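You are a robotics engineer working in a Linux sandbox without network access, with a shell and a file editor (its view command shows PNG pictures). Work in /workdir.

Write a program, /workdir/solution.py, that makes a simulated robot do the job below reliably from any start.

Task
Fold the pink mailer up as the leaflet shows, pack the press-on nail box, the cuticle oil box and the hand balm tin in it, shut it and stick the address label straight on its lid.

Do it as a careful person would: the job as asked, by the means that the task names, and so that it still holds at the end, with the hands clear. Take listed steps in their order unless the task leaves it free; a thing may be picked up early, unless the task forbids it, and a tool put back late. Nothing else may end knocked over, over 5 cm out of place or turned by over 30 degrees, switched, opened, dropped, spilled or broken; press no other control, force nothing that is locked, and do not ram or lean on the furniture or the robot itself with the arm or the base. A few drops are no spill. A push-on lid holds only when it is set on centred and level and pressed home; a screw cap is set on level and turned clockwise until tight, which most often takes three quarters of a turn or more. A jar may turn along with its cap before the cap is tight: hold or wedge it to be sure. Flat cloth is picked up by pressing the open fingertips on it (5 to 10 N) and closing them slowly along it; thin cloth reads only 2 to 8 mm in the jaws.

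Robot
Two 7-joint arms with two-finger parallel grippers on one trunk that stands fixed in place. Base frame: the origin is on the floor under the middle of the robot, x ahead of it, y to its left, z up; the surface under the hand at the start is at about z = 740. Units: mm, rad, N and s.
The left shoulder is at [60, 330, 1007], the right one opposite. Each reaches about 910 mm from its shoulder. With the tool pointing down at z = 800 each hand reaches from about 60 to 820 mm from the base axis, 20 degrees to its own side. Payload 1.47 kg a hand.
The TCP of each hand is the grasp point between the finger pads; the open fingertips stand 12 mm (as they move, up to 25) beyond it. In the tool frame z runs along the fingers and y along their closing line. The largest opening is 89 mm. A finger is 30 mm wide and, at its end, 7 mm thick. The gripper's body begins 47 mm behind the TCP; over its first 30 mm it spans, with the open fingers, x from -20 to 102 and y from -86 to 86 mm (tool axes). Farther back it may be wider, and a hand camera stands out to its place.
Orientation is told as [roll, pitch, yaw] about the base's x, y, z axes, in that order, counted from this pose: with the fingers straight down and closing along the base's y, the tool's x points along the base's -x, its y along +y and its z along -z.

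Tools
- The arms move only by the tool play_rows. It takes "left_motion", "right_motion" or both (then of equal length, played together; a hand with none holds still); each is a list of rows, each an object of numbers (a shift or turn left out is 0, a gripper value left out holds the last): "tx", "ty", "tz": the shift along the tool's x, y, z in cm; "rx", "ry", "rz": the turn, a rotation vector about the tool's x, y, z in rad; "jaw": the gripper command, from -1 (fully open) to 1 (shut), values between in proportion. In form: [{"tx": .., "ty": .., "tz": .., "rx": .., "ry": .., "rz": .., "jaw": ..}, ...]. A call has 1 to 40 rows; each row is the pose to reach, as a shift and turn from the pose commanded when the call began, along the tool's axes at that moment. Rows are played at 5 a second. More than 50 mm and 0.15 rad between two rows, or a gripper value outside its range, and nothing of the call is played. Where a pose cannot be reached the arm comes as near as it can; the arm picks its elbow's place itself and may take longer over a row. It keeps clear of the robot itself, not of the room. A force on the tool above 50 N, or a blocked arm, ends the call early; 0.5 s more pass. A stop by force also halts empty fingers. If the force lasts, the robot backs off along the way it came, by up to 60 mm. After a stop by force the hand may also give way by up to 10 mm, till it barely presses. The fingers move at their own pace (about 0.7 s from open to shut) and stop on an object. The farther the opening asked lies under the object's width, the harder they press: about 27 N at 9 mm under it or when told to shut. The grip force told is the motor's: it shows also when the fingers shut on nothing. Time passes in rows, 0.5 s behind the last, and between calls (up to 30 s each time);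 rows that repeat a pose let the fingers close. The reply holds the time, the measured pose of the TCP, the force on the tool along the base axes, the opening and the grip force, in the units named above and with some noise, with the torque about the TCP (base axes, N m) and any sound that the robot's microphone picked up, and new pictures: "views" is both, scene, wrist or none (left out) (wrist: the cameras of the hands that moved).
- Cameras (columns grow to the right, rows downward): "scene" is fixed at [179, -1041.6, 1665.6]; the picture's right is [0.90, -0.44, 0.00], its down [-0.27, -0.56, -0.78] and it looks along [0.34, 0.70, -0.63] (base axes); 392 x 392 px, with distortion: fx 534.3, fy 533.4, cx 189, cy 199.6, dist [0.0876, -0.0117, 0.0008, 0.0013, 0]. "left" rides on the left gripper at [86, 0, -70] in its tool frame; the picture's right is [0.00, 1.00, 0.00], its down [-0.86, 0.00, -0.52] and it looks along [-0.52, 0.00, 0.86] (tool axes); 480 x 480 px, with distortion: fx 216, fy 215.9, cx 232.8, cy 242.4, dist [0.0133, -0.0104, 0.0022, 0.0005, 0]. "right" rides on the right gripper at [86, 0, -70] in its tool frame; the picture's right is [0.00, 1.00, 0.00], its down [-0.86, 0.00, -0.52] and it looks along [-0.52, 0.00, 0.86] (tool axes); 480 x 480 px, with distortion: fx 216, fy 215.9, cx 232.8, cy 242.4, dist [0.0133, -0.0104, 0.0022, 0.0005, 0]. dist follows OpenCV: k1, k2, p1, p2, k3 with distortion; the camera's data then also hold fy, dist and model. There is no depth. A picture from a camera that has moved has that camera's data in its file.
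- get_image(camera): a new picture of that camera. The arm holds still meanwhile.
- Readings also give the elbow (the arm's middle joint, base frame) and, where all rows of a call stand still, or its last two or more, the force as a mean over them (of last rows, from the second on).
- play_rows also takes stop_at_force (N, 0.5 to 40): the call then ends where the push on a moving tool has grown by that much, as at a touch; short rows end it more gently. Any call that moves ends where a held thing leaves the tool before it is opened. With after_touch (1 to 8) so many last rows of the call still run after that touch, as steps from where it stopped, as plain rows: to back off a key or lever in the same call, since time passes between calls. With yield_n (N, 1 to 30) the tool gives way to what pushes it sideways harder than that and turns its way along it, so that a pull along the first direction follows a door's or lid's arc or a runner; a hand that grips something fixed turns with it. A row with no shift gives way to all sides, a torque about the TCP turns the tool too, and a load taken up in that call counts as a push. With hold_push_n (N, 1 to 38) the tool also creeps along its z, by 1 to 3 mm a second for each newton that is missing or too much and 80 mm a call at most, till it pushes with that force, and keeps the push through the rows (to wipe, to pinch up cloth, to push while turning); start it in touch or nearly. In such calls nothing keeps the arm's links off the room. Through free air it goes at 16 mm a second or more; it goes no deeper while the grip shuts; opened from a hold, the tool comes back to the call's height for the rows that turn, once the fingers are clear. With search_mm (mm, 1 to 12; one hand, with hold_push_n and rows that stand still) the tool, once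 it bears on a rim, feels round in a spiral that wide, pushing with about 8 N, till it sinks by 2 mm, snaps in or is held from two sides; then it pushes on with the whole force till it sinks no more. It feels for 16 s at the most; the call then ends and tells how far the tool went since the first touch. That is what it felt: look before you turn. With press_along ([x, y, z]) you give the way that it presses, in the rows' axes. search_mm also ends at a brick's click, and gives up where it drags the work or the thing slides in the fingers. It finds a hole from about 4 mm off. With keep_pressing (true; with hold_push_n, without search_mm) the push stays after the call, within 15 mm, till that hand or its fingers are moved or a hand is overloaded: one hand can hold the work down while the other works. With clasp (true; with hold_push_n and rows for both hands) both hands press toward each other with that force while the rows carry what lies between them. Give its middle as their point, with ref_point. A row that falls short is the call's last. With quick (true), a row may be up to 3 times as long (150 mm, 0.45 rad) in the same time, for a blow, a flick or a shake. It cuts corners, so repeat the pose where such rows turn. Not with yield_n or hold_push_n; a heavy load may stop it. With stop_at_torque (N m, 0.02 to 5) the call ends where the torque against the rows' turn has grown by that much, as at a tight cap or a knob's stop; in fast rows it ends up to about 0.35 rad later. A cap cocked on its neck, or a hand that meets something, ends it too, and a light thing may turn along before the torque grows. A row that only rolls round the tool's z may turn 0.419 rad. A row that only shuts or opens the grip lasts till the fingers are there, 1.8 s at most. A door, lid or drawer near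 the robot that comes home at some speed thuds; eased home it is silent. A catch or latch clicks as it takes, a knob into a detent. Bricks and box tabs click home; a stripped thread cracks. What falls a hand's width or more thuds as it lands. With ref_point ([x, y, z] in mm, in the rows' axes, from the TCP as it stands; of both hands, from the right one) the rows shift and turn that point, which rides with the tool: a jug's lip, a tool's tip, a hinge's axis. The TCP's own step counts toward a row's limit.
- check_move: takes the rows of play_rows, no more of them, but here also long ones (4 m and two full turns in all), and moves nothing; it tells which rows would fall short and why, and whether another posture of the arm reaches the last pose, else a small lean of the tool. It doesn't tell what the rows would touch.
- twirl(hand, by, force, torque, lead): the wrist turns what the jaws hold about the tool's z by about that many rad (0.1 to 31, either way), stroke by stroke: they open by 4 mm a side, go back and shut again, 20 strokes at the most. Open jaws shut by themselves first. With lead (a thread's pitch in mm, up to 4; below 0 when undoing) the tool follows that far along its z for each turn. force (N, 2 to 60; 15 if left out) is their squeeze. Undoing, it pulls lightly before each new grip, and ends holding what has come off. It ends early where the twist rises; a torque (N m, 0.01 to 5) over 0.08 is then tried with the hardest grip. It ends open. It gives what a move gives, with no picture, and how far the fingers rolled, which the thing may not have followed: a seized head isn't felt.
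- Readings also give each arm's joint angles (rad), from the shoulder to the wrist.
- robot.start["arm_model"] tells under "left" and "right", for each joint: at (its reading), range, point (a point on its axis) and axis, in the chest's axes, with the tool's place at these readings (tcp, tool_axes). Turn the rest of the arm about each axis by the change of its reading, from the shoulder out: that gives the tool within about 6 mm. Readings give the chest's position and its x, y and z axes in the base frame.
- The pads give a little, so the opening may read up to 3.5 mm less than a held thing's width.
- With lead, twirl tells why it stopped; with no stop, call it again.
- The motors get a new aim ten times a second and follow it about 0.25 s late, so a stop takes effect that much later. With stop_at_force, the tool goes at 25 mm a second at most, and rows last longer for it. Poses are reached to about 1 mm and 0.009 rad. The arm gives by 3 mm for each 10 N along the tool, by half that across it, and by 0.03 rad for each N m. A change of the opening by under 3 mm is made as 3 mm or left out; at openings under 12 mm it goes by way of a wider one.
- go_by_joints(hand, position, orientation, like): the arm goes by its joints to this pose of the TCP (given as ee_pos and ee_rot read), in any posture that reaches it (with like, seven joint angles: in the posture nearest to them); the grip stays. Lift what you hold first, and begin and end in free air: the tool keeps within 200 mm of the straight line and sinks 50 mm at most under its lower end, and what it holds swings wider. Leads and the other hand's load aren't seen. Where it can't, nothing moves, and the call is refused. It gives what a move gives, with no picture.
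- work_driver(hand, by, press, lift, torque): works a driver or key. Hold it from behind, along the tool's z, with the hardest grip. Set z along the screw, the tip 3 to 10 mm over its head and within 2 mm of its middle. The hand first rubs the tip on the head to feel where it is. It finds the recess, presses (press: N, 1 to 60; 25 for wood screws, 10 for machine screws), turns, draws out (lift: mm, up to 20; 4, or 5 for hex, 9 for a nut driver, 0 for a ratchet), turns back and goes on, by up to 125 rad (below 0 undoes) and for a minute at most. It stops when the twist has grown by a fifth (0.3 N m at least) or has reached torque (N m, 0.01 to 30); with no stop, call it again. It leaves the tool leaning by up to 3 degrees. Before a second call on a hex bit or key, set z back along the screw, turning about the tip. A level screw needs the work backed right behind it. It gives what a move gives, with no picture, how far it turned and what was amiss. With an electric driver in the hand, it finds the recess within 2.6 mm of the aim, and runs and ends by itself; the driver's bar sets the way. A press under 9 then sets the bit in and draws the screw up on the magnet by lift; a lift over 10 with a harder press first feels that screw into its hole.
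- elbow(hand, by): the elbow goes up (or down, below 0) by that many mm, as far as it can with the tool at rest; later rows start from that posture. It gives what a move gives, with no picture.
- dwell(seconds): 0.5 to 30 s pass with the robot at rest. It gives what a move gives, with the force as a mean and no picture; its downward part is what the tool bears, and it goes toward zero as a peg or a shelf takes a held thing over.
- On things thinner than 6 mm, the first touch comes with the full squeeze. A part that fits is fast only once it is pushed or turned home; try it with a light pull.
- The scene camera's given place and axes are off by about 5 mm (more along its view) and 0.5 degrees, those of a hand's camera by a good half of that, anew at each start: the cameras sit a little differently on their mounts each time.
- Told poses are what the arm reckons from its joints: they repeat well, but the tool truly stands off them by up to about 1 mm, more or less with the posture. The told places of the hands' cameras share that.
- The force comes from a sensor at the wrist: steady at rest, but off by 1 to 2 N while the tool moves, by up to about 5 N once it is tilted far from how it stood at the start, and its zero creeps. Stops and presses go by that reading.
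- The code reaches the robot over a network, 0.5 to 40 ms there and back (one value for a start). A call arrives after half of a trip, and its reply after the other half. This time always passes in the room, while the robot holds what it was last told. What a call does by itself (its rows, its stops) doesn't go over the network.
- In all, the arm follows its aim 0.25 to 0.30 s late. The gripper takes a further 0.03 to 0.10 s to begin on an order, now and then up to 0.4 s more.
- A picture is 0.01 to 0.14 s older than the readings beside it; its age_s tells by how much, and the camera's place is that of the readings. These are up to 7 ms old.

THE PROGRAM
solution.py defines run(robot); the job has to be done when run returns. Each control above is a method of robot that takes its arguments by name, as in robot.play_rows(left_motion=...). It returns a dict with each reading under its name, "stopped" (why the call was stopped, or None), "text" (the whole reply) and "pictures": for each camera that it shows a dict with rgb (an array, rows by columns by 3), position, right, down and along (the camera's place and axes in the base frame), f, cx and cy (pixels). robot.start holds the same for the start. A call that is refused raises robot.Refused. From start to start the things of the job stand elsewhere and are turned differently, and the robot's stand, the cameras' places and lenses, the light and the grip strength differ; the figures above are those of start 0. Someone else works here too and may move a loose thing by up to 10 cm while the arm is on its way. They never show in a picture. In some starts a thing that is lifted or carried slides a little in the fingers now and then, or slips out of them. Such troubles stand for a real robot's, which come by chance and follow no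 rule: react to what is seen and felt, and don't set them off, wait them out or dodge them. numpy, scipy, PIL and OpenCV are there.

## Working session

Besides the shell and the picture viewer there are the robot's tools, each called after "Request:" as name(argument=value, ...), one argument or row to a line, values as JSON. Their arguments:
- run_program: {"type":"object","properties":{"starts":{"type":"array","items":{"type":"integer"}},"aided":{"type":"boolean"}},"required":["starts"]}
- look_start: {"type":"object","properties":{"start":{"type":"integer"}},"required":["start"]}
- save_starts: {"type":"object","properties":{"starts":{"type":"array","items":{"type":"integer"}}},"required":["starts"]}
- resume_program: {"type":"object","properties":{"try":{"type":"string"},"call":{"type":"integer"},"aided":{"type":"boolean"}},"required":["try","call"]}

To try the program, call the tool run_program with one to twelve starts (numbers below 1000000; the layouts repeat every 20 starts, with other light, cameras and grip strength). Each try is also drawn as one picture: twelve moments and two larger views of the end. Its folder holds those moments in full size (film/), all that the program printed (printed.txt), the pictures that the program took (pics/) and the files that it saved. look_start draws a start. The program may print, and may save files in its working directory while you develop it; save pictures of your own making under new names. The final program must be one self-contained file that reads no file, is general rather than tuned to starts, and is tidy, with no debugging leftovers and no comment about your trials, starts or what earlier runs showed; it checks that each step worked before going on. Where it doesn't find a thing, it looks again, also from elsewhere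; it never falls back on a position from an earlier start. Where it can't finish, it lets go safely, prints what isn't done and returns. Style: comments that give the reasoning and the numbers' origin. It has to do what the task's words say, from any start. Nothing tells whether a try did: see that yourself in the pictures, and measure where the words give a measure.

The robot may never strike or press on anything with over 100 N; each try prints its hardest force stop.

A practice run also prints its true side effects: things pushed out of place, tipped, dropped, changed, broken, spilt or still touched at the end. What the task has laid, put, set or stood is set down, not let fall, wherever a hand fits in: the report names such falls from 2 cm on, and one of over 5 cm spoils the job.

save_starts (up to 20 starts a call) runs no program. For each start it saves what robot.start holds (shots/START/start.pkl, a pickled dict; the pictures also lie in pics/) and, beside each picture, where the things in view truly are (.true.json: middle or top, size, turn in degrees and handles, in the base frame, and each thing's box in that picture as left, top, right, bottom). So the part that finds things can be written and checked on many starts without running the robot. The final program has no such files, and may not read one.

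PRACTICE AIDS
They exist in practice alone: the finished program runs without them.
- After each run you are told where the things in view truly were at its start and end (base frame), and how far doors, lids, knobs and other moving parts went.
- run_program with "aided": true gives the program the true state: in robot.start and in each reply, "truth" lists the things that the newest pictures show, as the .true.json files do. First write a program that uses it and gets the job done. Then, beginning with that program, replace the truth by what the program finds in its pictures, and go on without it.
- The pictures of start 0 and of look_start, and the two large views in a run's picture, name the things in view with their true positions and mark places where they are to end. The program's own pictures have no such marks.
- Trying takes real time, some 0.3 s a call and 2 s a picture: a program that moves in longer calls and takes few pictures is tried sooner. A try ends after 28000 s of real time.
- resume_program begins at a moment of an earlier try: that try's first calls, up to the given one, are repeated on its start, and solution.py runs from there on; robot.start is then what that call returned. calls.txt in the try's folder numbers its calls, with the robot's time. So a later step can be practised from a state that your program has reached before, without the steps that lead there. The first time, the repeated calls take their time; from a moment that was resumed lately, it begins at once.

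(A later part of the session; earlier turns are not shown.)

```bash
cd /workdir; cat lib0.py; echo ------; cat m_fw.py
```

```text
import numpy as np, cv2, json, pickle, re
from scipy.spatial.transform import Rotation as Rot
np.set_printoptions(precision=1, suppress=True, linewidth=160)
R0 = np.diag([-1.0, 1.0, -1.0])
def rot(axis, deg):
    a = np.array(axis, float); return Rot.from_rotvec(a / np.linalg.norm(a) * np.radians(deg)).as_matrix()
def rpy2R(r): return Rot.from_euler('xyz', r).as_matrix() @ R0
def R2rpy(R): return Rot.from_matrix(R @ R0.T).as_euler('xyz')
def jaw_of(w): return float(np.clip(1 - 2 * w / 89.0, -1, 1))
class Bot:
    def __init__(s, robot):
        s.r = robot; s.last = robot.start
        s.cmd = {h: s.meas(h) for h in ('left', 'right')}
    def meas(s, h): return np.array(s.last[h + '_ee_pos'], float), rpy2R(s.last[h + '_ee_rot'])
    def force(s, h): return np.array(s.last[h + '_force'], float)
    def play(s, paths, **kw):
        """paths: hand -> list of (p, R, width or None), one per row"""
        paths = s.split(paths)
        n = len(next(iter(paths.values())))
        for i in range(0, n, 40):
            args = {}
            for h, path in paths.items():
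                p0, Q0 = s.cmd[h]; rows = []
                for p, Q, w in path[i:i + 40]:
                    t = Q0.T @ (p - p0) / 10; rv = Rot.from_matrix(Q0.T @ Q).as_rotvec()
                    row = dict(zip(('tx', 'ty', 'tz', 'rx', 'ry', 'rz'), map(float, np.r_[t, rv])))
                    if w is not None: row['jaw'] = jaw_of(w)
                    rows.append(row)
                args[h + '_motion'] = rows
            k = dict(kw)
            if i + 40 < n: k.pop('views', None)
            q0 = {h: s.last[h + '_joint angles'] for h in paths}
            s.last = s.r.play_rows(**args, **k)
            with open('paths.pkl', 'ab') as f: pickle.dump({h: (q0[h], s.cmd[h], paths[h][i:i + 40], s.last[h + '_joint angles'], bool(s.last['stopped'])) for h in paths}, f)
            for h, path in paths.items():
                s.cmd[h] = s.meas(h) if s.last['stopped'] or 'short by' in s.last['text'] else path[i:i + 40][-1][:2]
            for h in ('left', 'right'):
                if np.linalg.norm(s.force(h)) < 3 and np.linalg.norm(s.meas(h)[0] - s.cmd[h][0]) > 2.5: s.cmd[h] = s.meas(h)
            with open('log.txt', 'a') as f:
                f.write('t=%.1f %s rows=%d %s\n' % (s.last['time'], list(paths), len(rows), [l for l in s.last['text'].split('\n') if not l.startswith(('time', 'left_', 'right_', 'chest'))]))
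                for h in ('left', 'right'):
                    p, Q = s.meas(h); pc, Qc = s.cmd[h]
                    f.write('    %s p %s err %s rerr %s F %s q %s\n' % (h, p, p - pc, np.degrees(Rot.from_matrix(Q @ Qc.T).as_rotvec()), s.force(h), np.degrees(s.last[h + '_joint angles']).round(0)))
            if short(s.last) and 'changed by as much as was asked' not in short(s.last) and 'held thing left' not in short(s.last): print('   !', short(s.last))
            if s.last['stopped'] and 'held thing left' in s.last['stopped'] and not kw.get('strict'):
                k = int(re.search(r'stopped in row (\d+)', s.last['text']).group(1))
                return s.play({h: p[i + k - 1:] for h, p in paths.items()}, **kw)
            if s.last['stopped']: break
        return s.last
    def split(s, paths):
        out = {h: [] for h in paths}; prev = {h: s.cmd[h] for h in paths}
        for i in range(len(next(iter(paths.values())))):
            rv = {h: Rot.from_matrix(prev[h][1].T @ paths[h][i][1]).as_rotvec() for h in paths}
            n = max(max(1, int(np.ceil(max(np.linalg.norm(paths[h][i][0] - prev[h][0]) / 48, np.linalg.norm(rv[h]) / 0.145)))) for h in paths)
            for h in paths:
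                p, Q, w = paths[h][i]; p0, Q0 = prev[h][:2]
                out[h] += [(p0 + (p - p0) * (k + 1) / n, Q0 @ Rot.from_rotvec(rv[h] * (k + 1) / n).as_matrix(), w) for k in range(n)]
                prev[h] = paths[h][i]
        return out
    def go(s, left=None, right=None, step=40, turn=0.13, n=1, **kw):
        goals = {h: g for h, g in (('left', left), ('right', right)) if g is not None}
        for h, g in goals.items():
            p0, Q0 = s.cmd[h]
            Q = Q0 if g[1] is None else g[1]
            n = max(n, int(np.ceil(np.linalg.norm(np.array(g[0]) - p0) / step)), int(np.ceil(Rot.from_matrix(Q0.T @ Q).magnitude() / turn)))
        paths = {}
        for h, g in goals.items():
            p0, Q0 = s.cmd[h]; Q = Q0 if g[1] is None else g[1]
            rv = Rot.from_matrix(Q0.T @ Q).as_rotvec()
            w = g[2] if len(g) > 2 else None
            paths[h] = [(p0 + (np.array(g[0], float) - p0) * (i + 1) / n, Q0 @ Rot.from_rotvec(rv * (i + 1) / n).as_matrix(), w) for i in range(n)]
        return s.play(paths, **kw)
    def press(s, h, n, d=(0, 0, -1), rows=6, keep=True):
        p, Q = s.cmd[h]
        s.last = s.r.play_rows(**{h + '_motion': [{}] * rows}, hold_push_n=n, press_along=list(map(float, Q.T @ np.array(d, float))), keep_pressing=keep)
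        if short(s.last): print('   !', short(s.last))
        s.cmd[h] = s.meas(h)
    def rep(s, tag='', hands=('left', 'right')):
        for h in hands:
            p, Q = s.meas(h); pc, Qc = s.cmd[h]
            print(tag, h, 't=%.1f' % s.last['time'], 'p', p, 'err', p - pc, 'rerr', np.degrees(Rot.from_matrix(Q @ Qc.T).as_rotvec()), 'F', s.force(h), 'w', s.last[h + '_grip_width'], 'q', np.degrees(s.last[h + '_joint angles']).round(0))
X, Y, Z = np.eye(3)
def tipz(w): return 25.0 - 58.8 + np.sqrt(58.8 ** 2 - (w / 2 - 8) ** 2)
def short(r):
    ls = [l for l in r['text'].split('\n') if not l.startswith(('time', 'left_', 'right_', 'chest', 'left joints allow', 'right joints allow', 'stops so far'))]
    return ' | '.join(l[:170] for l in ls)
def angles(r):
    return ' '.join('%s=%.0f' % (''.join(w[0] for w in t['name'].split()[2:]).upper(), t['now']) for t in sorted(r.get('truth', []), key=lambda t: t['name']) if 'now' in t)
PIV = {'right outer wall': (98.2, 0), 'left outer wall': (-98.2, 0), 'front wall': (0, -59), 'back wall': (0, 59)}
def truth_frame(r):
    d = {t['name']: t for t in r['truth']}
    m = d['pink mailer']; a = np.radians(m['yaw']); c = np.array(m['centre'][:2] + [740.0])
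    return c, rot(Z, m['yaw'])
def unit(a): a = np.array(a, float); return a / np.linalg.norm(a)
def aim(z, x):
    z = unit(z); x = unit(np.array(x, float) - z * (z @ np.array(x, float))); return np.c_[x, np.cross(z, x), z]
def swing_twist(h, Q):
    z = Q[:, 2]; ax = np.cross(-Z, z); s = np.linalg.norm(ax)
    sw = ax / s * np.arctan2(s, -z[2]) if s > 1e-9 else np.zeros(3)
    T = Rot.from_rotvec(-sw).as_matrix() @ Q @ R0.T; yaw = np.degrees(np.arctan2(T[1, 0], T[0, 0]))
    lo = -25 if h == 'left' else -300
    return sw, (yaw - lo) % 360 + lo
def T(tip, Q, w, off=(0, 0)):
    return np.array(tip, float) - Q @ np.array([off[0], off[1], tipz(w)]), Q, w
def fly(b, step=45, **goals):
    kw = {k: goals.pop(k) for k in list(goals) if k not in ('left', 'right')}
    st = {}; n = 1
    for h, g in goals.items():
        p0, Q0 = b.cmd[h]; s0, y0 = swing_twist(h, Q0); s1, y1 = swing_twist(h, g[1]); st[h] = p0, s0, y0, s1, y1
        n = max(n, int(np.ceil(np.linalg.norm(g[0] - p0) / step)), int(np.ceil(np.hypot(np.linalg.norm(s1 - s0), np.radians(y1 - y0)) / 0.135)))
    paths = {}
    for h, g in goals.items():
        p0, s0, y0, s1, y1 = st[h]
        paths[h] = [(p0 + (g[0] - p0) * t, Rot.from_rotvec(s0 + (s1 - s0) * t).as_matrix() @ rot(Z, y0 + (y1 - y0) * t) @ R0, g[2]) for t in np.arange(1, n + 1) / n]
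    return b.play(paths, **kw)
def up(g, d): return (g[0] + (Z * d if np.isscalar(d) else d),) + tuple(g[1:])
def back(g, d): return (g[0] - g[1][:, 2] * d,) + tuple(g[1:])
def wide(g, w): return (g[0], g[1], w)
class Fr:
    def __init__(s, c, M): s.c, s.M = np.array(c, float), M
    def __call__(s, g): return (s.c + s.M @ g[0], s.M @ g[1], g[2])
    def pt(s, *p): return s.c + s.M @ np.array(p, float)
def state(b, tag=''):
    r = b.last; d = {t['name']: t for t in r['truth']}; m = d.get('pink mailer')
    print(tag, m and '(%d %d %d %d %d)' % (*m['centre'], m['yaw'], m['tilt']), ' '.join(a for a in angles(r).split() if abs(int(a.split('=')[1])) > 1), 'F', b.force('left').round().astype(int), b.force('right').round().astype(int), 'w', r['left_grip_width'], r['right_grip_width'])
def chk(b, h, poses):
    p0, Q0 = b.cmd[h]; rows = []
    for p, Q, w in poses:
        rows.append(dict(zip(('tx', 'ty', 'tz', 'rx', 'ry', 'rz'), map(float, np.r_[Q0.T @ (p - p0) / 10, Rot.from_matrix(Q0.T @ Q).as_rotvec()]))))
    return b.r.check_move(**{h + '_motion': rows})
------
def fwgrip(th, u=-40, r=29, roll=0, w=0, side=-1):
    d = np.array([0, -np.cos(np.radians(th)), np.sin(np.radians(th))])
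    Q = aim(-(d * np.cos(np.radians(roll)) + side * X * np.sin(np.radians(roll))), side * X)
    return (np.array([u, -59, 1.3]) + d * r - Q[:, 2] * 24.4, Q, w)
def cs(a): return np.cos(np.radians(a)), np.sin(np.radians(a))
def lerp_rows(keys, n):
    keys = np.array(keys, float); out = [keys[0]]
    for a, b in zip(keys, keys[1:]): out += [a + (b - a) * (i + 1) / n for i in range(n)]
    return out
def earpose(e, s, f, w=26, r=34, lean=0):
    c, sn = cs(e); h = 1.3 + max(15 * abs(sn) + 6 * abs(c), 8 * abs(sn) + 12.6 * abs(c))
    return T([s * (94.8 + r * c + h * sn), f * (59 - r * sn + h * c), w], aim(-Z, s * X), 0)
ROLL = [(206, 9.5, 45, 0), (182, 54, 45, 0), (144, 81, 45, 0), (114.6, 81, 52, 25), (94, 68.5, 52, 46), (81.7, 54, 35, 47), (80.4, 40.3, 20, 41), (85.5, 27.8, 8, 28), (90.7, 21.8, 3, 18), (94.8, 18.4, 0, 6)]
def sidepose(k, s, v=-20):
    u, w, lam, op = k
    return T([s * u, v, w], aim([-s * cs(lam)[1], 0, -cs(lam)[0]], -Y), op)
def prep(b):
    E = 381
    F = Fr(*truth_frame(b.last))
    Q = aim(-Z, -Y)
    fly(b, left=(np.array([430, 250, 950.]), rot(Z, 270) @ R0, 89), right=up(F(T([0, 30, 3], Q, 70)), 60))
    b.go(right=F(T([0, 30, 5], Q, 70)))
    b.press('right', 15, keep=False)
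    p, Qr = b.cmd['right']; tgt = np.array([E + 70 + 30, F.c[1], p[2]])
    b.go(right=(tgt, rot(Z, -7) @ R0), step=8, hold_push_n=15); b.cmd['right'] = b.meas('right')
    g = up(b.cmd['right'], 30)
    b.go(right=g); b.go(right=g, views='scene')
    return Fr(*truth_frame(b.last))
def fwfork(th, lean, w, side, u=40, roll=25, depth=28):
    """edge of FW (at angle th) lies on the lower pad, depth behind the tip; tool at angle lean"""
    Q = fwgrip(lean, roll=roll, side=side)[1]; c, s = cs(th); cl, sl = cs(lean)
    edge = np.array([side * u, -59 - 58.6 * c, 1.3 + 58.6 * s]); d = np.array([0, -cl, sl]); n = np.array([0, sl, cl])
    tip = edge - d * depth + n * max(0, w / 2 - 1.3)
    return tip - Q[:, 2] * tipz(w), Q, w
def moved(g, F, D):
    """pose g (base frame) carried by the rigid motion D=(R, pivot, shift) given in frame F"""
    R, piv, sh = D; Rw = F.M @ R @ F.M.T; c = F.pt(*piv)
    return c + Rw @ (g[0] - c) + F.M @ np.array(sh, float), Rw @ g[1], 0
def about(g, axis, pt, deg):
    R = rot(axis, deg); pt = np.array(pt, float); return pt + R @ (g[0] - pt), R @ g[1], g[2]
def drag(b, h, xc, yc):
    for k in range(2):
        F = Fr(*truth_frame(b.last)); yaw = np.degrees(np.arctan2(F.M[1, 0], F.M[0, 0]))
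        if np.hypot(F.c[0] - xc, F.c[1] - yc) < 8 and abs(yaw + 90) < 4: break
        g = F(T([0, 30, 5], aim(-Z, X if h == 'right' else -X), 70))
        fly(b, **{h: up(g, 40)}); b.go(**{h: g}); b.press(h, 15, keep=False)
        p, Q = b.cmd[h]; R = rot(Z, (-90 - yaw) * 1.3); tgt = np.array([xc, yc, 740]) + R @ (p - F.c); tgt = p + (tgt - p) * 1.07; tgt[2] = p[2]
        b.go(**{h: (tgt, R @ Q)}, step=8, hold_push_n=15); b.cmd[h] = b.meas(h)
        g = up(b.cmd[h], 30)
        b.go(**{h: g}); b.go(**{h: g}, views='scene'); state(b, 'dragged')
    return Fr(*truth_frame(b.last))
TIPPTS = np.array([[x, y, z] for x, y, z in ((15, 6, 0), (8, 12.6, -7.5)) for x in (x, -x) for y in (y, -y)])
def earp(e, s, f, wall, lean, r=34, h=22, fwd=0):
    """shut fingers against the outer face of the ear (angle e) of the wall f (angle wall)"""
    cw, sw = cs(wall); d = np.array([0, f * cw, sw]); n = np.array([0, -f * sw, cw]); c, sn = cs(e)
    t = s * X * c + n * sn; m = s * X * sn - n * c
    Q = aim(-unit(Z + s * X * np.tan(np.radians(lean)) - Y * np.tan(np.radians(fwd))), -Y)
    p = np.array([s * 94.8, f * 59, 1.3]) + d * h + t * r + m * (1.3 + (-(TIPPTS @ Q.T) @ m).max())
    return T(p, Q, 0)
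def mv(g, F, axis, pt, deg):
    return about(g, F.M @ np.array(axis, float), F.pt(*pt), deg)
def ears(b, s, B, F, bw):
    EF = lambda e: F(earp(e, s, -1, 90, 15))
    EB = lambda e: F(earp(e, s, 1, bw, np.interp(e, [45, 100], [40, 15]), r=np.interp(e, [0, 60], [42, 34]), h=np.interp(e, [0, 60], [22, 18]), fwd=np.interp(e, [45, 100], [0, 10 + max(0, bw - 65)])))
    fly(b, **{B: up(EF(-20), 70)}); b.go(**{B: EF(-20)})
    b.play({B: [EF(e) for e in list(range(-10, 171, 12)) + [170] + list(range(150, 69, -20))]}); b.go(**{B: up(b.cmd[B], 60)}, views='scene'); state(b, 'front ear')
    g = up(EB(-15), F.M @ np.array([s * 32, 0, 25]))
    b.go(**{B: up(g, F.M @ np.array([0, -60, 30]))}); b.go(**{B: g}); b.go(**{B: EB(-15)}, views='scene'); state(b, 'behind')
    b.play({B: [EB(e) for e in list(range(-10, 171, 12)) + [170]]}, views='both'); state(b, 'back ear over')
    b.play({B: [EB(e) for e in list(range(150, 69, -20))]}); b.go(**{B: up(b.cmd[B], F.M @ np.array([s * 30, -30, 60]))}, views='both'); state(b, 'back ear')
def k2(b, s, B, F):
    Q = aim(rot(X, 2) @ np.array([-s * 0.15, 0, -1]), s * X)
    K = lambda v, w: F(T([s * 96, v, w], Q, 60))
    fly(b, **{B: K(28, 90)}); b.go(**{B: K(28, 66)}); b.press(B, 5, keep=False); state(b, 'k2 touch')
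    p, Qm = b.cmd[B]
    b.go(**{B: (p + F.M @ np.array([0, -30, -6]), Qm)}, n=12, hold_push_n=6, views='both'); state(b, 'k2 dragged'); b.cmd[B] = b.meas(B)
    b.press(B, 14); state(b, 'k2 pressed'); print(F.M.T @ (b.meas(B)[0] + b.meas(B)[1][:, 2] * tipz(60) - F.c))
def k1(b, s, A, F):
    Q = aim([0, 0.12, -1], -Y)
    fly(b, **{A: F(T([s * 97, 0, 90], Q, 30))}); b.go(**{A: F(T([s * 97, 0, 9], Q, 30))})
    b.go(**{A: F(T([s * 94.8, 0, 9], Q, 0))}, n=6, views='both'); state(b, 'k1')
def roll(b, s, B, A, F, v=-15):
    g0 = b.cmd[A] + (0,)
    P = lambda k: F(sidepose(k, s, v))
    fly(b, **{B: P((262, 90, 45, 0))})
    b.go(**{B: P((262, 60, 45, 0)), A: mv(g0, F, -s * Y, (-s * 98, 0, 0), 5.5)})
    b.go(**{B: P((226, 9.5, 45, 0))}, views='scene'); state(b, 'tilted')
    b.go(**{B: P(ROLL[0])}); b.go(**{A: g0}); state(b, 'under')
    keys = ROLL[:7] + [(84, 33, 10, 31), (85, 24, 4, 29), (86, 16, 0, 30)]
    for k0, k1 in zip(keys, keys[1:]):
        b.play({B: [P(k) for k in lerp_rows([k0, k1], 4)[1:]]})
    state(b, 'rolled')
    for u in (89.8, 94.8):
        b.play({B: [P((u, 14, 0, 0))] * 8}, views='wrist'); state(b, 'pinch')
        b.play({B: [P((u, 14, 0, 36))] * 4}, views='wrist'); state(b, 'open')
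def thing(b, name):
    t = {t['name']: t for t in b.r.start['truth']}; t.update({t['name']: t for t in b.last['truth']}); return t[name]
def pick(b, h, name, width, height, turn=0, lean=8):
    t = thing(b, name); c = np.array(t['centre'], float); yaw = (t['yaw'] - 170) % 180 + 170 if 'tin' not in name else 270
    if yaw > 325: yaw -= 180
    Q = rot(Z, yaw) @ rot(Y, -lean) @ R0
    g = T([c[0], c[1], 740 + height - 10], Q, width)
    fly(b, **{h: wide(up(g, 250), width + 24)}); b.go(**{h: wide(g, width + 24)}); b.go(**{h: wide(g, width - 4)}, n=5, views='wrist')
    print(name, b.last[h + '_grip_width'], b.last[h + '_finger_force'])
    b.go(**{h: wide(up(g, 250), None)})
def place(b, h, F, u, v, width, height, turn=0, lean=8, slide=0):
    Q = rot(Z, turn) @ aim(rot(X, lean) @ -Z, -Y)
    g = wide(F(T([u, v, 2.6 + height - 10], Q, width)), None)
    fly(b, **{h: up(g, Z * 250 - F.M[:, 1] * 20)}); b.go(**{h: up(g, Z * 70 - F.M[:, 1] * 5)}); b.go(**{h: up(g, 8)})
    if slide:
        b.go(**{h: up(g, 2)}); g = up(g, F.M[:, 0] * slide); b.go(**{h: up(g, 2)}, step=8)
    b.go(**{h: up(g, -3)}, n=4, stop_at_force=3); print('down', F.M.T @ (b.meas(h)[0] - g[0]), b.force(h))
    b.go(**{h: b.cmd[h] + (width + 6,)}, n=4, views='wrist'); b.go(**{h: up(b.cmd[h], 70)}); b.go(**{h: up(b.cmd[h], Z * 180 - F.M[:, 1] * 20)}, views='both')
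def goods(b, F):
    for t in b.last['truth']:
        if 'mailer' not in t['name'] and 'centre' in t: print('   ', t['name'], F.M.T @ (np.array(t['centre']) - F.c), t['yaw'], t['tilt'])
LV, LW = 61.5, 60.3
def sideQ(s, lean=45): return aim([-s * cs(lean)[1], 0, -cs(lean)[0]], s * X)
def wingp(e, s, r=32, w=128):
    c, sn = cs(e); t = s * X * c - Y * sn; m = s * X * sn + Y * c; Q = sideQ(s)
    return T(np.array([s * 87.5, LV, w]) + t * r + m * (1.3 + (-(TIPPTS @ Q.T) @ m).max()), Q, 0)
def wing(b, s, h, F, top=160):
    W = lambda e: F(wingp(e, s))
    fly(b, **{h: up(W(-25), F.M @ np.array([s * 60, 0, 60]))}); b.go(**{h: W(-25)})
    b.play({h: [W(e) for e in list(range(-10, top, 12)) + [top, top]]}, views='both'); state(b, 'wing over')
    b.play({h: [W(e) for e in range(top - 20, 59, -20)]}); b.go(**{h: up(b.cmd[h], F.M @ np.array([s * 50, 0, 50]))}, views='both'); state(b, 'wing')
def jaws(front, rear, w, Q, u=0):
    return T([u, (front + rear) / 2, w], Q, rear - front)
def flapfold(b, h, s, F, top=160):
    Q = aim(-Z, s * X); K = np.array([s * 10, LV + 0.5, LW + 114])
    def P(e, r=34):
        c, sn = cs(e); t = np.array([0, -sn, c]); m = np.array([0, c, sn])
        return F(T(K + t * r + m * (1.3 + (-(TIPPTS @ Q.T) @ m).max()), Q, 0))
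    fly(b, **{h: up(P(-20), 50)}); b.go(**{h: P(-20)})
    b.play({h: [P(e) for e in list(range(-10, top + 1, 10)) + [top]]}, views="both"); state(b, "flap")
    b.play({h: [P(e) for e in range(top - 20, 39, -20)]}); b.go(**{h: up(b.cmd[h], 30)}, views='both'); state(b, 'flap rest')
def flappinch(b, h, s, F):
    K = np.array([s * 10, LV + 0.5, LW + 114])
    def P(e, tilt, gap, r=32):
        Q = aim(rot(X, -tilt) @ -Z, s * X); c, sn = cs(e); y = rot(X, -tilt) @ Y
        front = K + np.array([0, -sn, c]) * r + 1.3 * np.array([0, c, sn])
        w = (K + Y * gap - front) @ y if tilt == 0 else (K[1] + gap - front[1]) / y[1]
        return F(T(front + y * w / 2, Q, w))
    fly(b, **{h: up(P(70, 25, 15), 30)}); b.go(**{h: P(70, 25, 15)})
    b.play({h: [P(e, np.interp(e, [100, 150], [25, 0]), np.interp(e, [100, 150], [15, 4])) for e in range(80, 161, 8)]}, views='both'); state(b, 'pinch1')
    g = F(T(K + [0, -1.5, -30], aim(-Z, s * X), 0))
    b.go(**{h: g}, n=5, views='both'); state(b, 'pinch2')
def cage(al, s, out=0):
    Q = aim(-Z, s * X); c, sn = cs(al); K = np.array([59.5 - 114 * c, LW + 114 * sn]); a = np.interp(al, [30, 90], [50, 28])
    rear = K + a * np.array([c, -sn]) + 1.3 * np.array([sn, c])
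    return jaws(K[0] - 4 - out, rear[0], rear[1], Q, s * 10)
def wingpinch(b, h, s, F, w=122):
    K = np.array([s * 87.5, LV, w])
    def P(e, tilt, gap, r=26):
        Q = rot(Z, s * tilt) @ sideQ(s); c, sn = cs(e); y = rot(Z, s * tilt) @ Y; m = s * X * sn + Y * c
        front = K + (s * X * c - Y * sn) * r + m * (1.3 + 15 * abs(Q[:, 0] @ m))
        o = (K[1] + gap - front[1]) / y[1]
        return F(T(front + y * o / 2, Q, o))
    fly(b, **{h: back(P(65, 25, 18), 70)}); b.go(**{h: P(65, 25, 18)})
    b.play({h: [P(e, np.interp(e, [100, 150], [25, 0]), np.interp(e, [100, 150], [18, 4])) for e in range(72, 161, 8)]}, views='both'); state(b, 'pinch1')
    g = F(T(K + [-s * 24, -2, 0], sideQ(s), 0))
    b.go(**{h: g}, n=5, views='both'); state(b, 'pinch2')
    return lambda: (b.play({h: [P(e, 0, 8) for e in range(160, 59, -20)]}), b.go(**{h: back(b.cmd[h], 60)}))
def cage2(al, tf, s, r=34, out=0):
    c, sn = cs(al); K = np.array([s * 10, 59.5 - 114 * c, LW + 114 * sn]); tilt = max(0, al - tf / 2) * 0.7
    Q = aim(rot(X, -tilt) @ -Z, s * X); y = rot(X, -tilt) @ Y; cf, sf = cs(al - tf)
    front = K + r * np.array([0, -cf, sf]) + 1.3 * np.array([0, sf, cf]) - Y * out
    n = np.array([0, sn, c]); o = (1.3 - (front - K) @ n) / (y @ n)
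    return T(front + y * o / 2, Q, o)
```

```bash
cd /workdir; for r in 027 028 031 032 033 040 041 048 049; do echo "=== $r"; awk '/^def run/,0' runs/${r}_start0/solution.py | head -60; done
```

```text
=== 027
def run(robot):
    b = Bot(robot); s = 1; B, A = 'right', 'left'; E = 381
    Qp = lambda sd: aim([-0.4 * sd, -0.35, -1], sd * X)
    fly(b, left=(np.array([480, 250, 950.]), rot(Z, 270) @ R0, 89))
    F = drag(b, B, E + 90, truth_frame(b.last)[0][1])
    G = lambda th, lean=None, w=0, d=26: F(fwfork(th, th if lean is None else lean, w, -s, roll=20, depth=d))
    fly(b, **{B: up(F(T([60 * s, 20, 3], Qp(s), 0)), 40), A: up(G(0, 60, 89, 18), 60)})
    b.go(**{B: F(T([60 * s, 20, 12], Qp(s), 0))}); b.press(B, 20)
    b.go(**{A: back(up(G(0, 60, 89, 18), -8), 35)}); b.go(**{A: up(G(0, 60, 89, 18), -8)}); state(b, 'before')
    b.play({A: [G(t, 60, 89, 18 + t / 8) for t in range(0, 61, 5)]}, views='scene'); state(b, 'carried')
    b.play({A: [G(60, 60, w) for w in (80, 70, 60, 50, 40, 30, 22, 15, 8, 0, 0, 0)]}, views='both'); state(b, 'gripped')
    b.play({A: [G(t) for t in range(65, 91, 5)]}); state(b, 'up')
    b.go(**{B: up(b.cmd[B], 40)}, views='scene'); state(b, 'B up')
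    F1 = Fr(*truth_frame(b.last)); g0 = b.cmd[A]
    # grip pose in the mailer frame, FW upright
    gm = (F1.M.T @ (g0[0] - F1.c), F1.M.T @ g0[1], 0)
    F = Fr([400, F1.c[1], 740], rot(Z, -90))
    H = lambda be, fw, dz=0: up(F(about(about(gm, -X, (0, -59, 1.3), fw - 90), -X, (0, 59, 1.3), be)), dz)
    b.go(**{A: H(0, 90, 1), B: up(F(T([60 * s, 90, 3], Qp(s), 0)), 40)}, step=20, views='scene'); state(b, 'shifted')
    b.go(**{B: F(T([60 * s, 90, 12], Qp(s), 0))}); b.press(B, 20); state(b, 'pressed')
    b.play({A: [H(t, 90 - t) for t in range(5, 51, 5)]}, views='scene'); state(b, '50')
    b.play({A: [H(t, 90 - t) for t in range(55, 101, 5)]}, views='scene'); state(b, '100')
    b.go(**{B: back(b.cmd[B], 30)}); b.go(**{B: up(b.cmd[B], np.array([0, -150 * s, 100]))}, views='scene'); state(b, 'B off')
    fw = lambda t: -10 - 15 * (t - 100) / 45
    for t in range(115, 146, 15):
        b.play({A: [H(k, fw(k), -1.5) for k in (t - 10, t - 5, t, t)]}, views='scene'); state(b, str(t))
    b.play({A: [H(k, fw(k), (145 - k) / 6) for k in range(140, 99, -5)]}, views='scene'); state(b, '100')
    b.play({A: [H(k, -10, 8) for k in range(95, 69, -5)]}, views='scene'); state(b, '70')
    b.play({A: [H(k, 90 - k * 100 / 70, k / 9) for k in range(65, -1, -5)]}, views='both'); state(b, 'down')
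=== 028
def run(robot):
    b = Bot(robot); s = 1; B, A = 'right', 'left'
    gm = fwfork(90, 90, 0, -s, roll=20, depth=26); gm = up(gm, 2)
    F = Fr([400, -111, 740], rot(Z, -90))
    H = lambda be, fw, dz=0: up(F(about(about(gm, -X, (0, -59, 1.3), fw - 90), -X, (0, 59, 1.3), be)), dz)
    fw = lambda t: -10 - 15 * (t - 100) / 45
    print(b.cmd[A][0], H(145, -25)[0])
    fly(b, right=(np.array([450, -400, 1000.]), b.cmd[B][1], 0), views='scene'); state(b, 'away')
    b.last = robot.dwell(seconds=20)
    b.play({A: [H(k, fw(k), (145 - k) / 6) for k in range(140, 99, -5)]}, views='scene'); state(b, '100')
    F = Fr([460, -111, 740], rot(Z, -90))
    b.play({A: [H(k, -10, 8) for k in range(95, 79, -5)]}, views='scene'); state(b, '80')
    b.play({A: [H(k, 90 - k * 100 / 80, k / 10) for k in range(75, -1, -5)]}, views='both'); state(b, 'down')
    for k in range(3):
        b.last = robot.dwell(seconds=10); b.play({A: [H(0, 90)]}, views='scene'); state(b, 'wait')
=== 031
def run(robot):
    b = Bot(robot); s = 1; B, A = 'right', 'left'
    b.go(**{A: up(b.cmd[A], np.array([-15, 38, 2])) + (0,)}, n=4, views='scene'); state(b)
    F = Fr(*truth_frame(b.last))
    ears(b, s, B, F, 65)
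    k2(b, s, B, F)
    b.go(**{A: b.cmd[A] + (25,)}, n=4); b.go(**{A: back(b.cmd[A], 60)}, views='both'); state(b, 'released')
    F = Fr(*truth_frame(b.last))
    ears(b, -s, A, F, 90)
    F = Fr(*truth_frame(b.last))
    k1(b, -s, A, F)
    b.go(**{B: up(b.cmd[B], F.M @ np.array([10, 0, 40]))}, views='both'); state(b, 'k2 off')
=== 032
def run(robot):
    b = Bot(robot); s = 1
    F = Fr(*truth_frame(b.last))
    G = lambda w: F(fwfork(90, 90, 0, 1, roll=20, depth=26))[:2] + (w,)
    fly(b, right=back(G(30), 60)); b.go(right=G(30)); b.go(right=G(0), n=5); state(b, 'both')
    b.go(left=b.cmd['left'] + (25,), n=4); b.go(left=back(b.cmd['left'], 60))
    b.go(right=up(b.cmd['right'], np.array([0, -35, 0])) + (0,), n=3, views='scene'); state(b, 'swapped')
    F = Fr(*truth_frame(b.last))
    ears(b, -1, 'left', F, 65)
    k2(b, -1, 'left', F)
    b.go(right=b.cmd['right'] + (25,), n=4); b.go(right=back(b.cmd['right'], 60), views='both'); state(b, 'released')
    k1(b, 1, 'right', F)
    b.go(left=up(b.cmd['left'], F.M @ np.array([-10, 0, 40])), views='both'); state(b, 'k2 off')
    roll(b, -1, 'left', 'right', F)
=== 033
def run(robot):
    b = Bot(robot)
    F = Fr(*truth_frame(b.last))
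    P = lambda k: F(sidepose(k, -1, -15))
    b.go(left=P((94.8, 100, 0, 30))); b.go(left=P((94.8, 20, 0, 30))); b.go(left=P((94.8, 20, 0, 0)), n=5); state(b, 'grip')
    b.go(right=b.cmd['right'] + (30,), n=4); b.go(right=up(b.cmd['right'], 85)); state(b, 'right off')
    b.go(left=up(b.cmd['left'], np.array([10, 110, 1])) + (0,), step=20); b.go(left=up(b.cmd['left'], -1) + (0,), views='scene'); state(b, 'shifted')
    F = Fr(*truth_frame(b.last))
    roll(b, 1, 'right', 'left', F)
    b.go(left=b.cmd['left'] + (30,), n=4); b.go(left=up(b.cmd['left'], 120), right=up(b.cmd['right'], 120), views='both'); state(b, 'free')
=== 040
def run(robot):
    b = Bot(robot)
    F = Fr(*truth_frame(b.last))
    b.go(left=up(b.cmd['left'], 120), right=up(b.cmd['right'], 120)); fly(b, right=(np.array([450, -300, 1000.]), R0, 0), left=(np.array([520, 200, 1020.]), R0, 89), views='both')
    T0 = {t['name']: t for t in b.last['truth']}; b.r.start['truth'] = list(T0.values())
    pick(b, 'left', 'press-on nail box', 52, 17); place(b, 'left', F, -34, 2, 52, 17)
    pick(b, 'left', 'cuticle oil box', 26, 20); place(b, 'left', F, 25, 5, 26, 20, slide=-21)
    pick(b, 'left', 'hand balm tin', 50, 18); place(b, 'left', F, 46, 0, 50, 18, turn=55); state(b); goods(b, F)
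    H = lambda w: F(T([74, LV, 112], sideQ(1), 0))[:2] + (w,)
    fly(b, right=back(H(40), 90), left=(np.array([480, 50, 1020.]), rot(Z, 270) @ R0, 0)); b.go(right=H(40)); b.go(right=H(0), n=5, views='both'); state(b, 'hold')
    flapfold(b, 'left', -1, F, 130)
    b.go(left=up(b.cmd['left'], np.array([30, 150, 30])))
    wing(b, -1, 'left', F, 150)
    offl = wingpinch(b, 'left', -1, F)
    b.go(right=H(30), n=4); b.go(right=back(H(30), 90)); state(b, 'released')
    wing(b, 1, 'right', F, 176)
    offl(); b.go(left=up(b.cmd['left'], 100), right=up(b.cmd['right'], np.array([0, -80, 60])), views='both'); state(b, 'creased')
    F = Fr(*truth_frame(b.last))
    C = lambda al, tf, r=30, out=0: F(cage2(al, tf, -1, r, out))
    g = C(86, 52, 30); g = wide(g, g[2] + 16)
    fly(b, left=up(g, 50)); b.go(left=g, views='both'); state(b, 'over')
    keys = [(86, 62, 30), (70, 75, 32), (50, 90, 30), (35, 104, 26), (24, 108, 22), (17, 104, 18)]
    for k0, k1 in zip(keys, keys[1:]):
        b.play({'left': [C(*k) for k in lerp_rows([k0, k1], 4)]}, views='both'); state(b, str(k1))
    b.play({'left': [F(cage(a, -1, 10)) for a in (14, 11, 8, 6)]}, views='both', stop_at_force=15); state(b, 'cage 6')
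    b.play({'left': [F(cage(a, -1, 10)) for a in (4, 2, 1, 0, -1, -2, -3)]}, views='both', stop_at_force=15); state(b, 'cage 0')
    b.go(left=up(b.cmd['left'], 60), step=5, views='both'); state(b, 'free')
=== 041
def run(robot):
    b = Bot(robot)
    F = Fr([451, 14, 740], rot(Z, -90))
    H = lambda w: F(T([74, LV, 112], sideQ(1), 0))[:2] + (w,)
    fly(b, right=back(H(40), 90), left=(np.array([480, 50, 1020.]), rot(Z, 270) @ R0, 0)); b.go(right=H(40)); b.go(right=H(0), n=5, views='both'); state(b, 'hold')
    flapfold(b, 'left', -1, F, 160)
    b.go(left=up(b.cmd['left'], np.array([30, 150, 30])))
    wing(b, -1, 'left', F, 150)
    offl = wingpinch(b, 'left', -1, F)
    b.go(right=H(30), n=4); b.go(right=back(H(30), 90)); state(b, 'released')
    wing(b, 1, 'right', F, 190)
    offl(); b.go(left=up(b.cmd['left'], 100), right=up(b.cmd['right'], np.array([0, -80, 60])), views='both'); state(b, 'creased')
    F = Fr(*truth_frame(b.last))
    C = lambda al, tf, r=30, out=0: F(cage2(al, tf, -1, r, out))
    g = C(86, 66, 30); g = wide(g, g[2] + 16)
    fly(b, left=up(g, 50)); b.go(left=g, views='both'); state(b, 'over')
    keys = [(86, 72, 30), (70, 80, 32), (50, 90, 30), (35, 102, 28), (24, 106, 24), (17, 102, 19)]
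    for k0, k1 in zip(keys, keys[1:]):
        b.play({'left': [C(*k) for k in lerp_rows([k0, k1], 4)]}, views='both'); state(b, str(k1))
    b.play({'left': [F(cage(a, -1, 10)) for a in (14, 11, 8, 6)]}, views='both', stop_at_force=15); state(b, 'cage 6')
    b.play({'left': [F(cage(a, -1, 10)) for a in (4, 2, 1, 0, -1, -2, -3)]}, views='both', stop_at_force=15); state(b, 'cage 0')
    b.go(left=up(b.cmd['left'], 60), step=5, views='both'); state(b, 'free')
=== 048
def run(robot):
    b = Bot(robot)
    t = thing(b, 'address label'); L = Fr([532, -436, 815.3], rot(Z, -99))
    def G(e, w=0, d=5, hv=-10.7, u=42, dz=0):
        z = np.array([0, cs(e)[0], -cs(e)[1]]); return L(T(np.array([u, hv, dz]) - z * d, aim(z, X), 0))[:2] + (w,)
    b.go(right=G(30, 20, u=0)); b.go(right=G(30, 20)); b.go(right=G(30), n=5, views='wrist'); lab(b, 'shut')
    for k in (2, 4, 6, 9, 12, 16, 24):
        b.go(right=G(30, dz=k), n=2, views='wrist'); lab(b, k)
=== 049
def run(robot):
    b = Bot(robot)
    t = thing(b, 'address label'); L = Fr([532, -436, 815.3], rot(Z, -99))
    def G(e, w=0, d=5, hv=-10.7, u=42, dz=0):
        z = np.array([0, cs(e)[0], -cs(e)[1]]); return L(T(np.array([u, hv, dz]) - z * d, aim(z, X), 0))[:2] + (w,)
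    g = G(30, dz=2.5); b.go(right=g); lab(b)
    for k in (3, 6, 9, 12, 16, 20, 25, 30):
        b.go(right=mv(g, L, -Y, (24, 0, 0), k), n=2, views='wrist'); lab(b, k)
```

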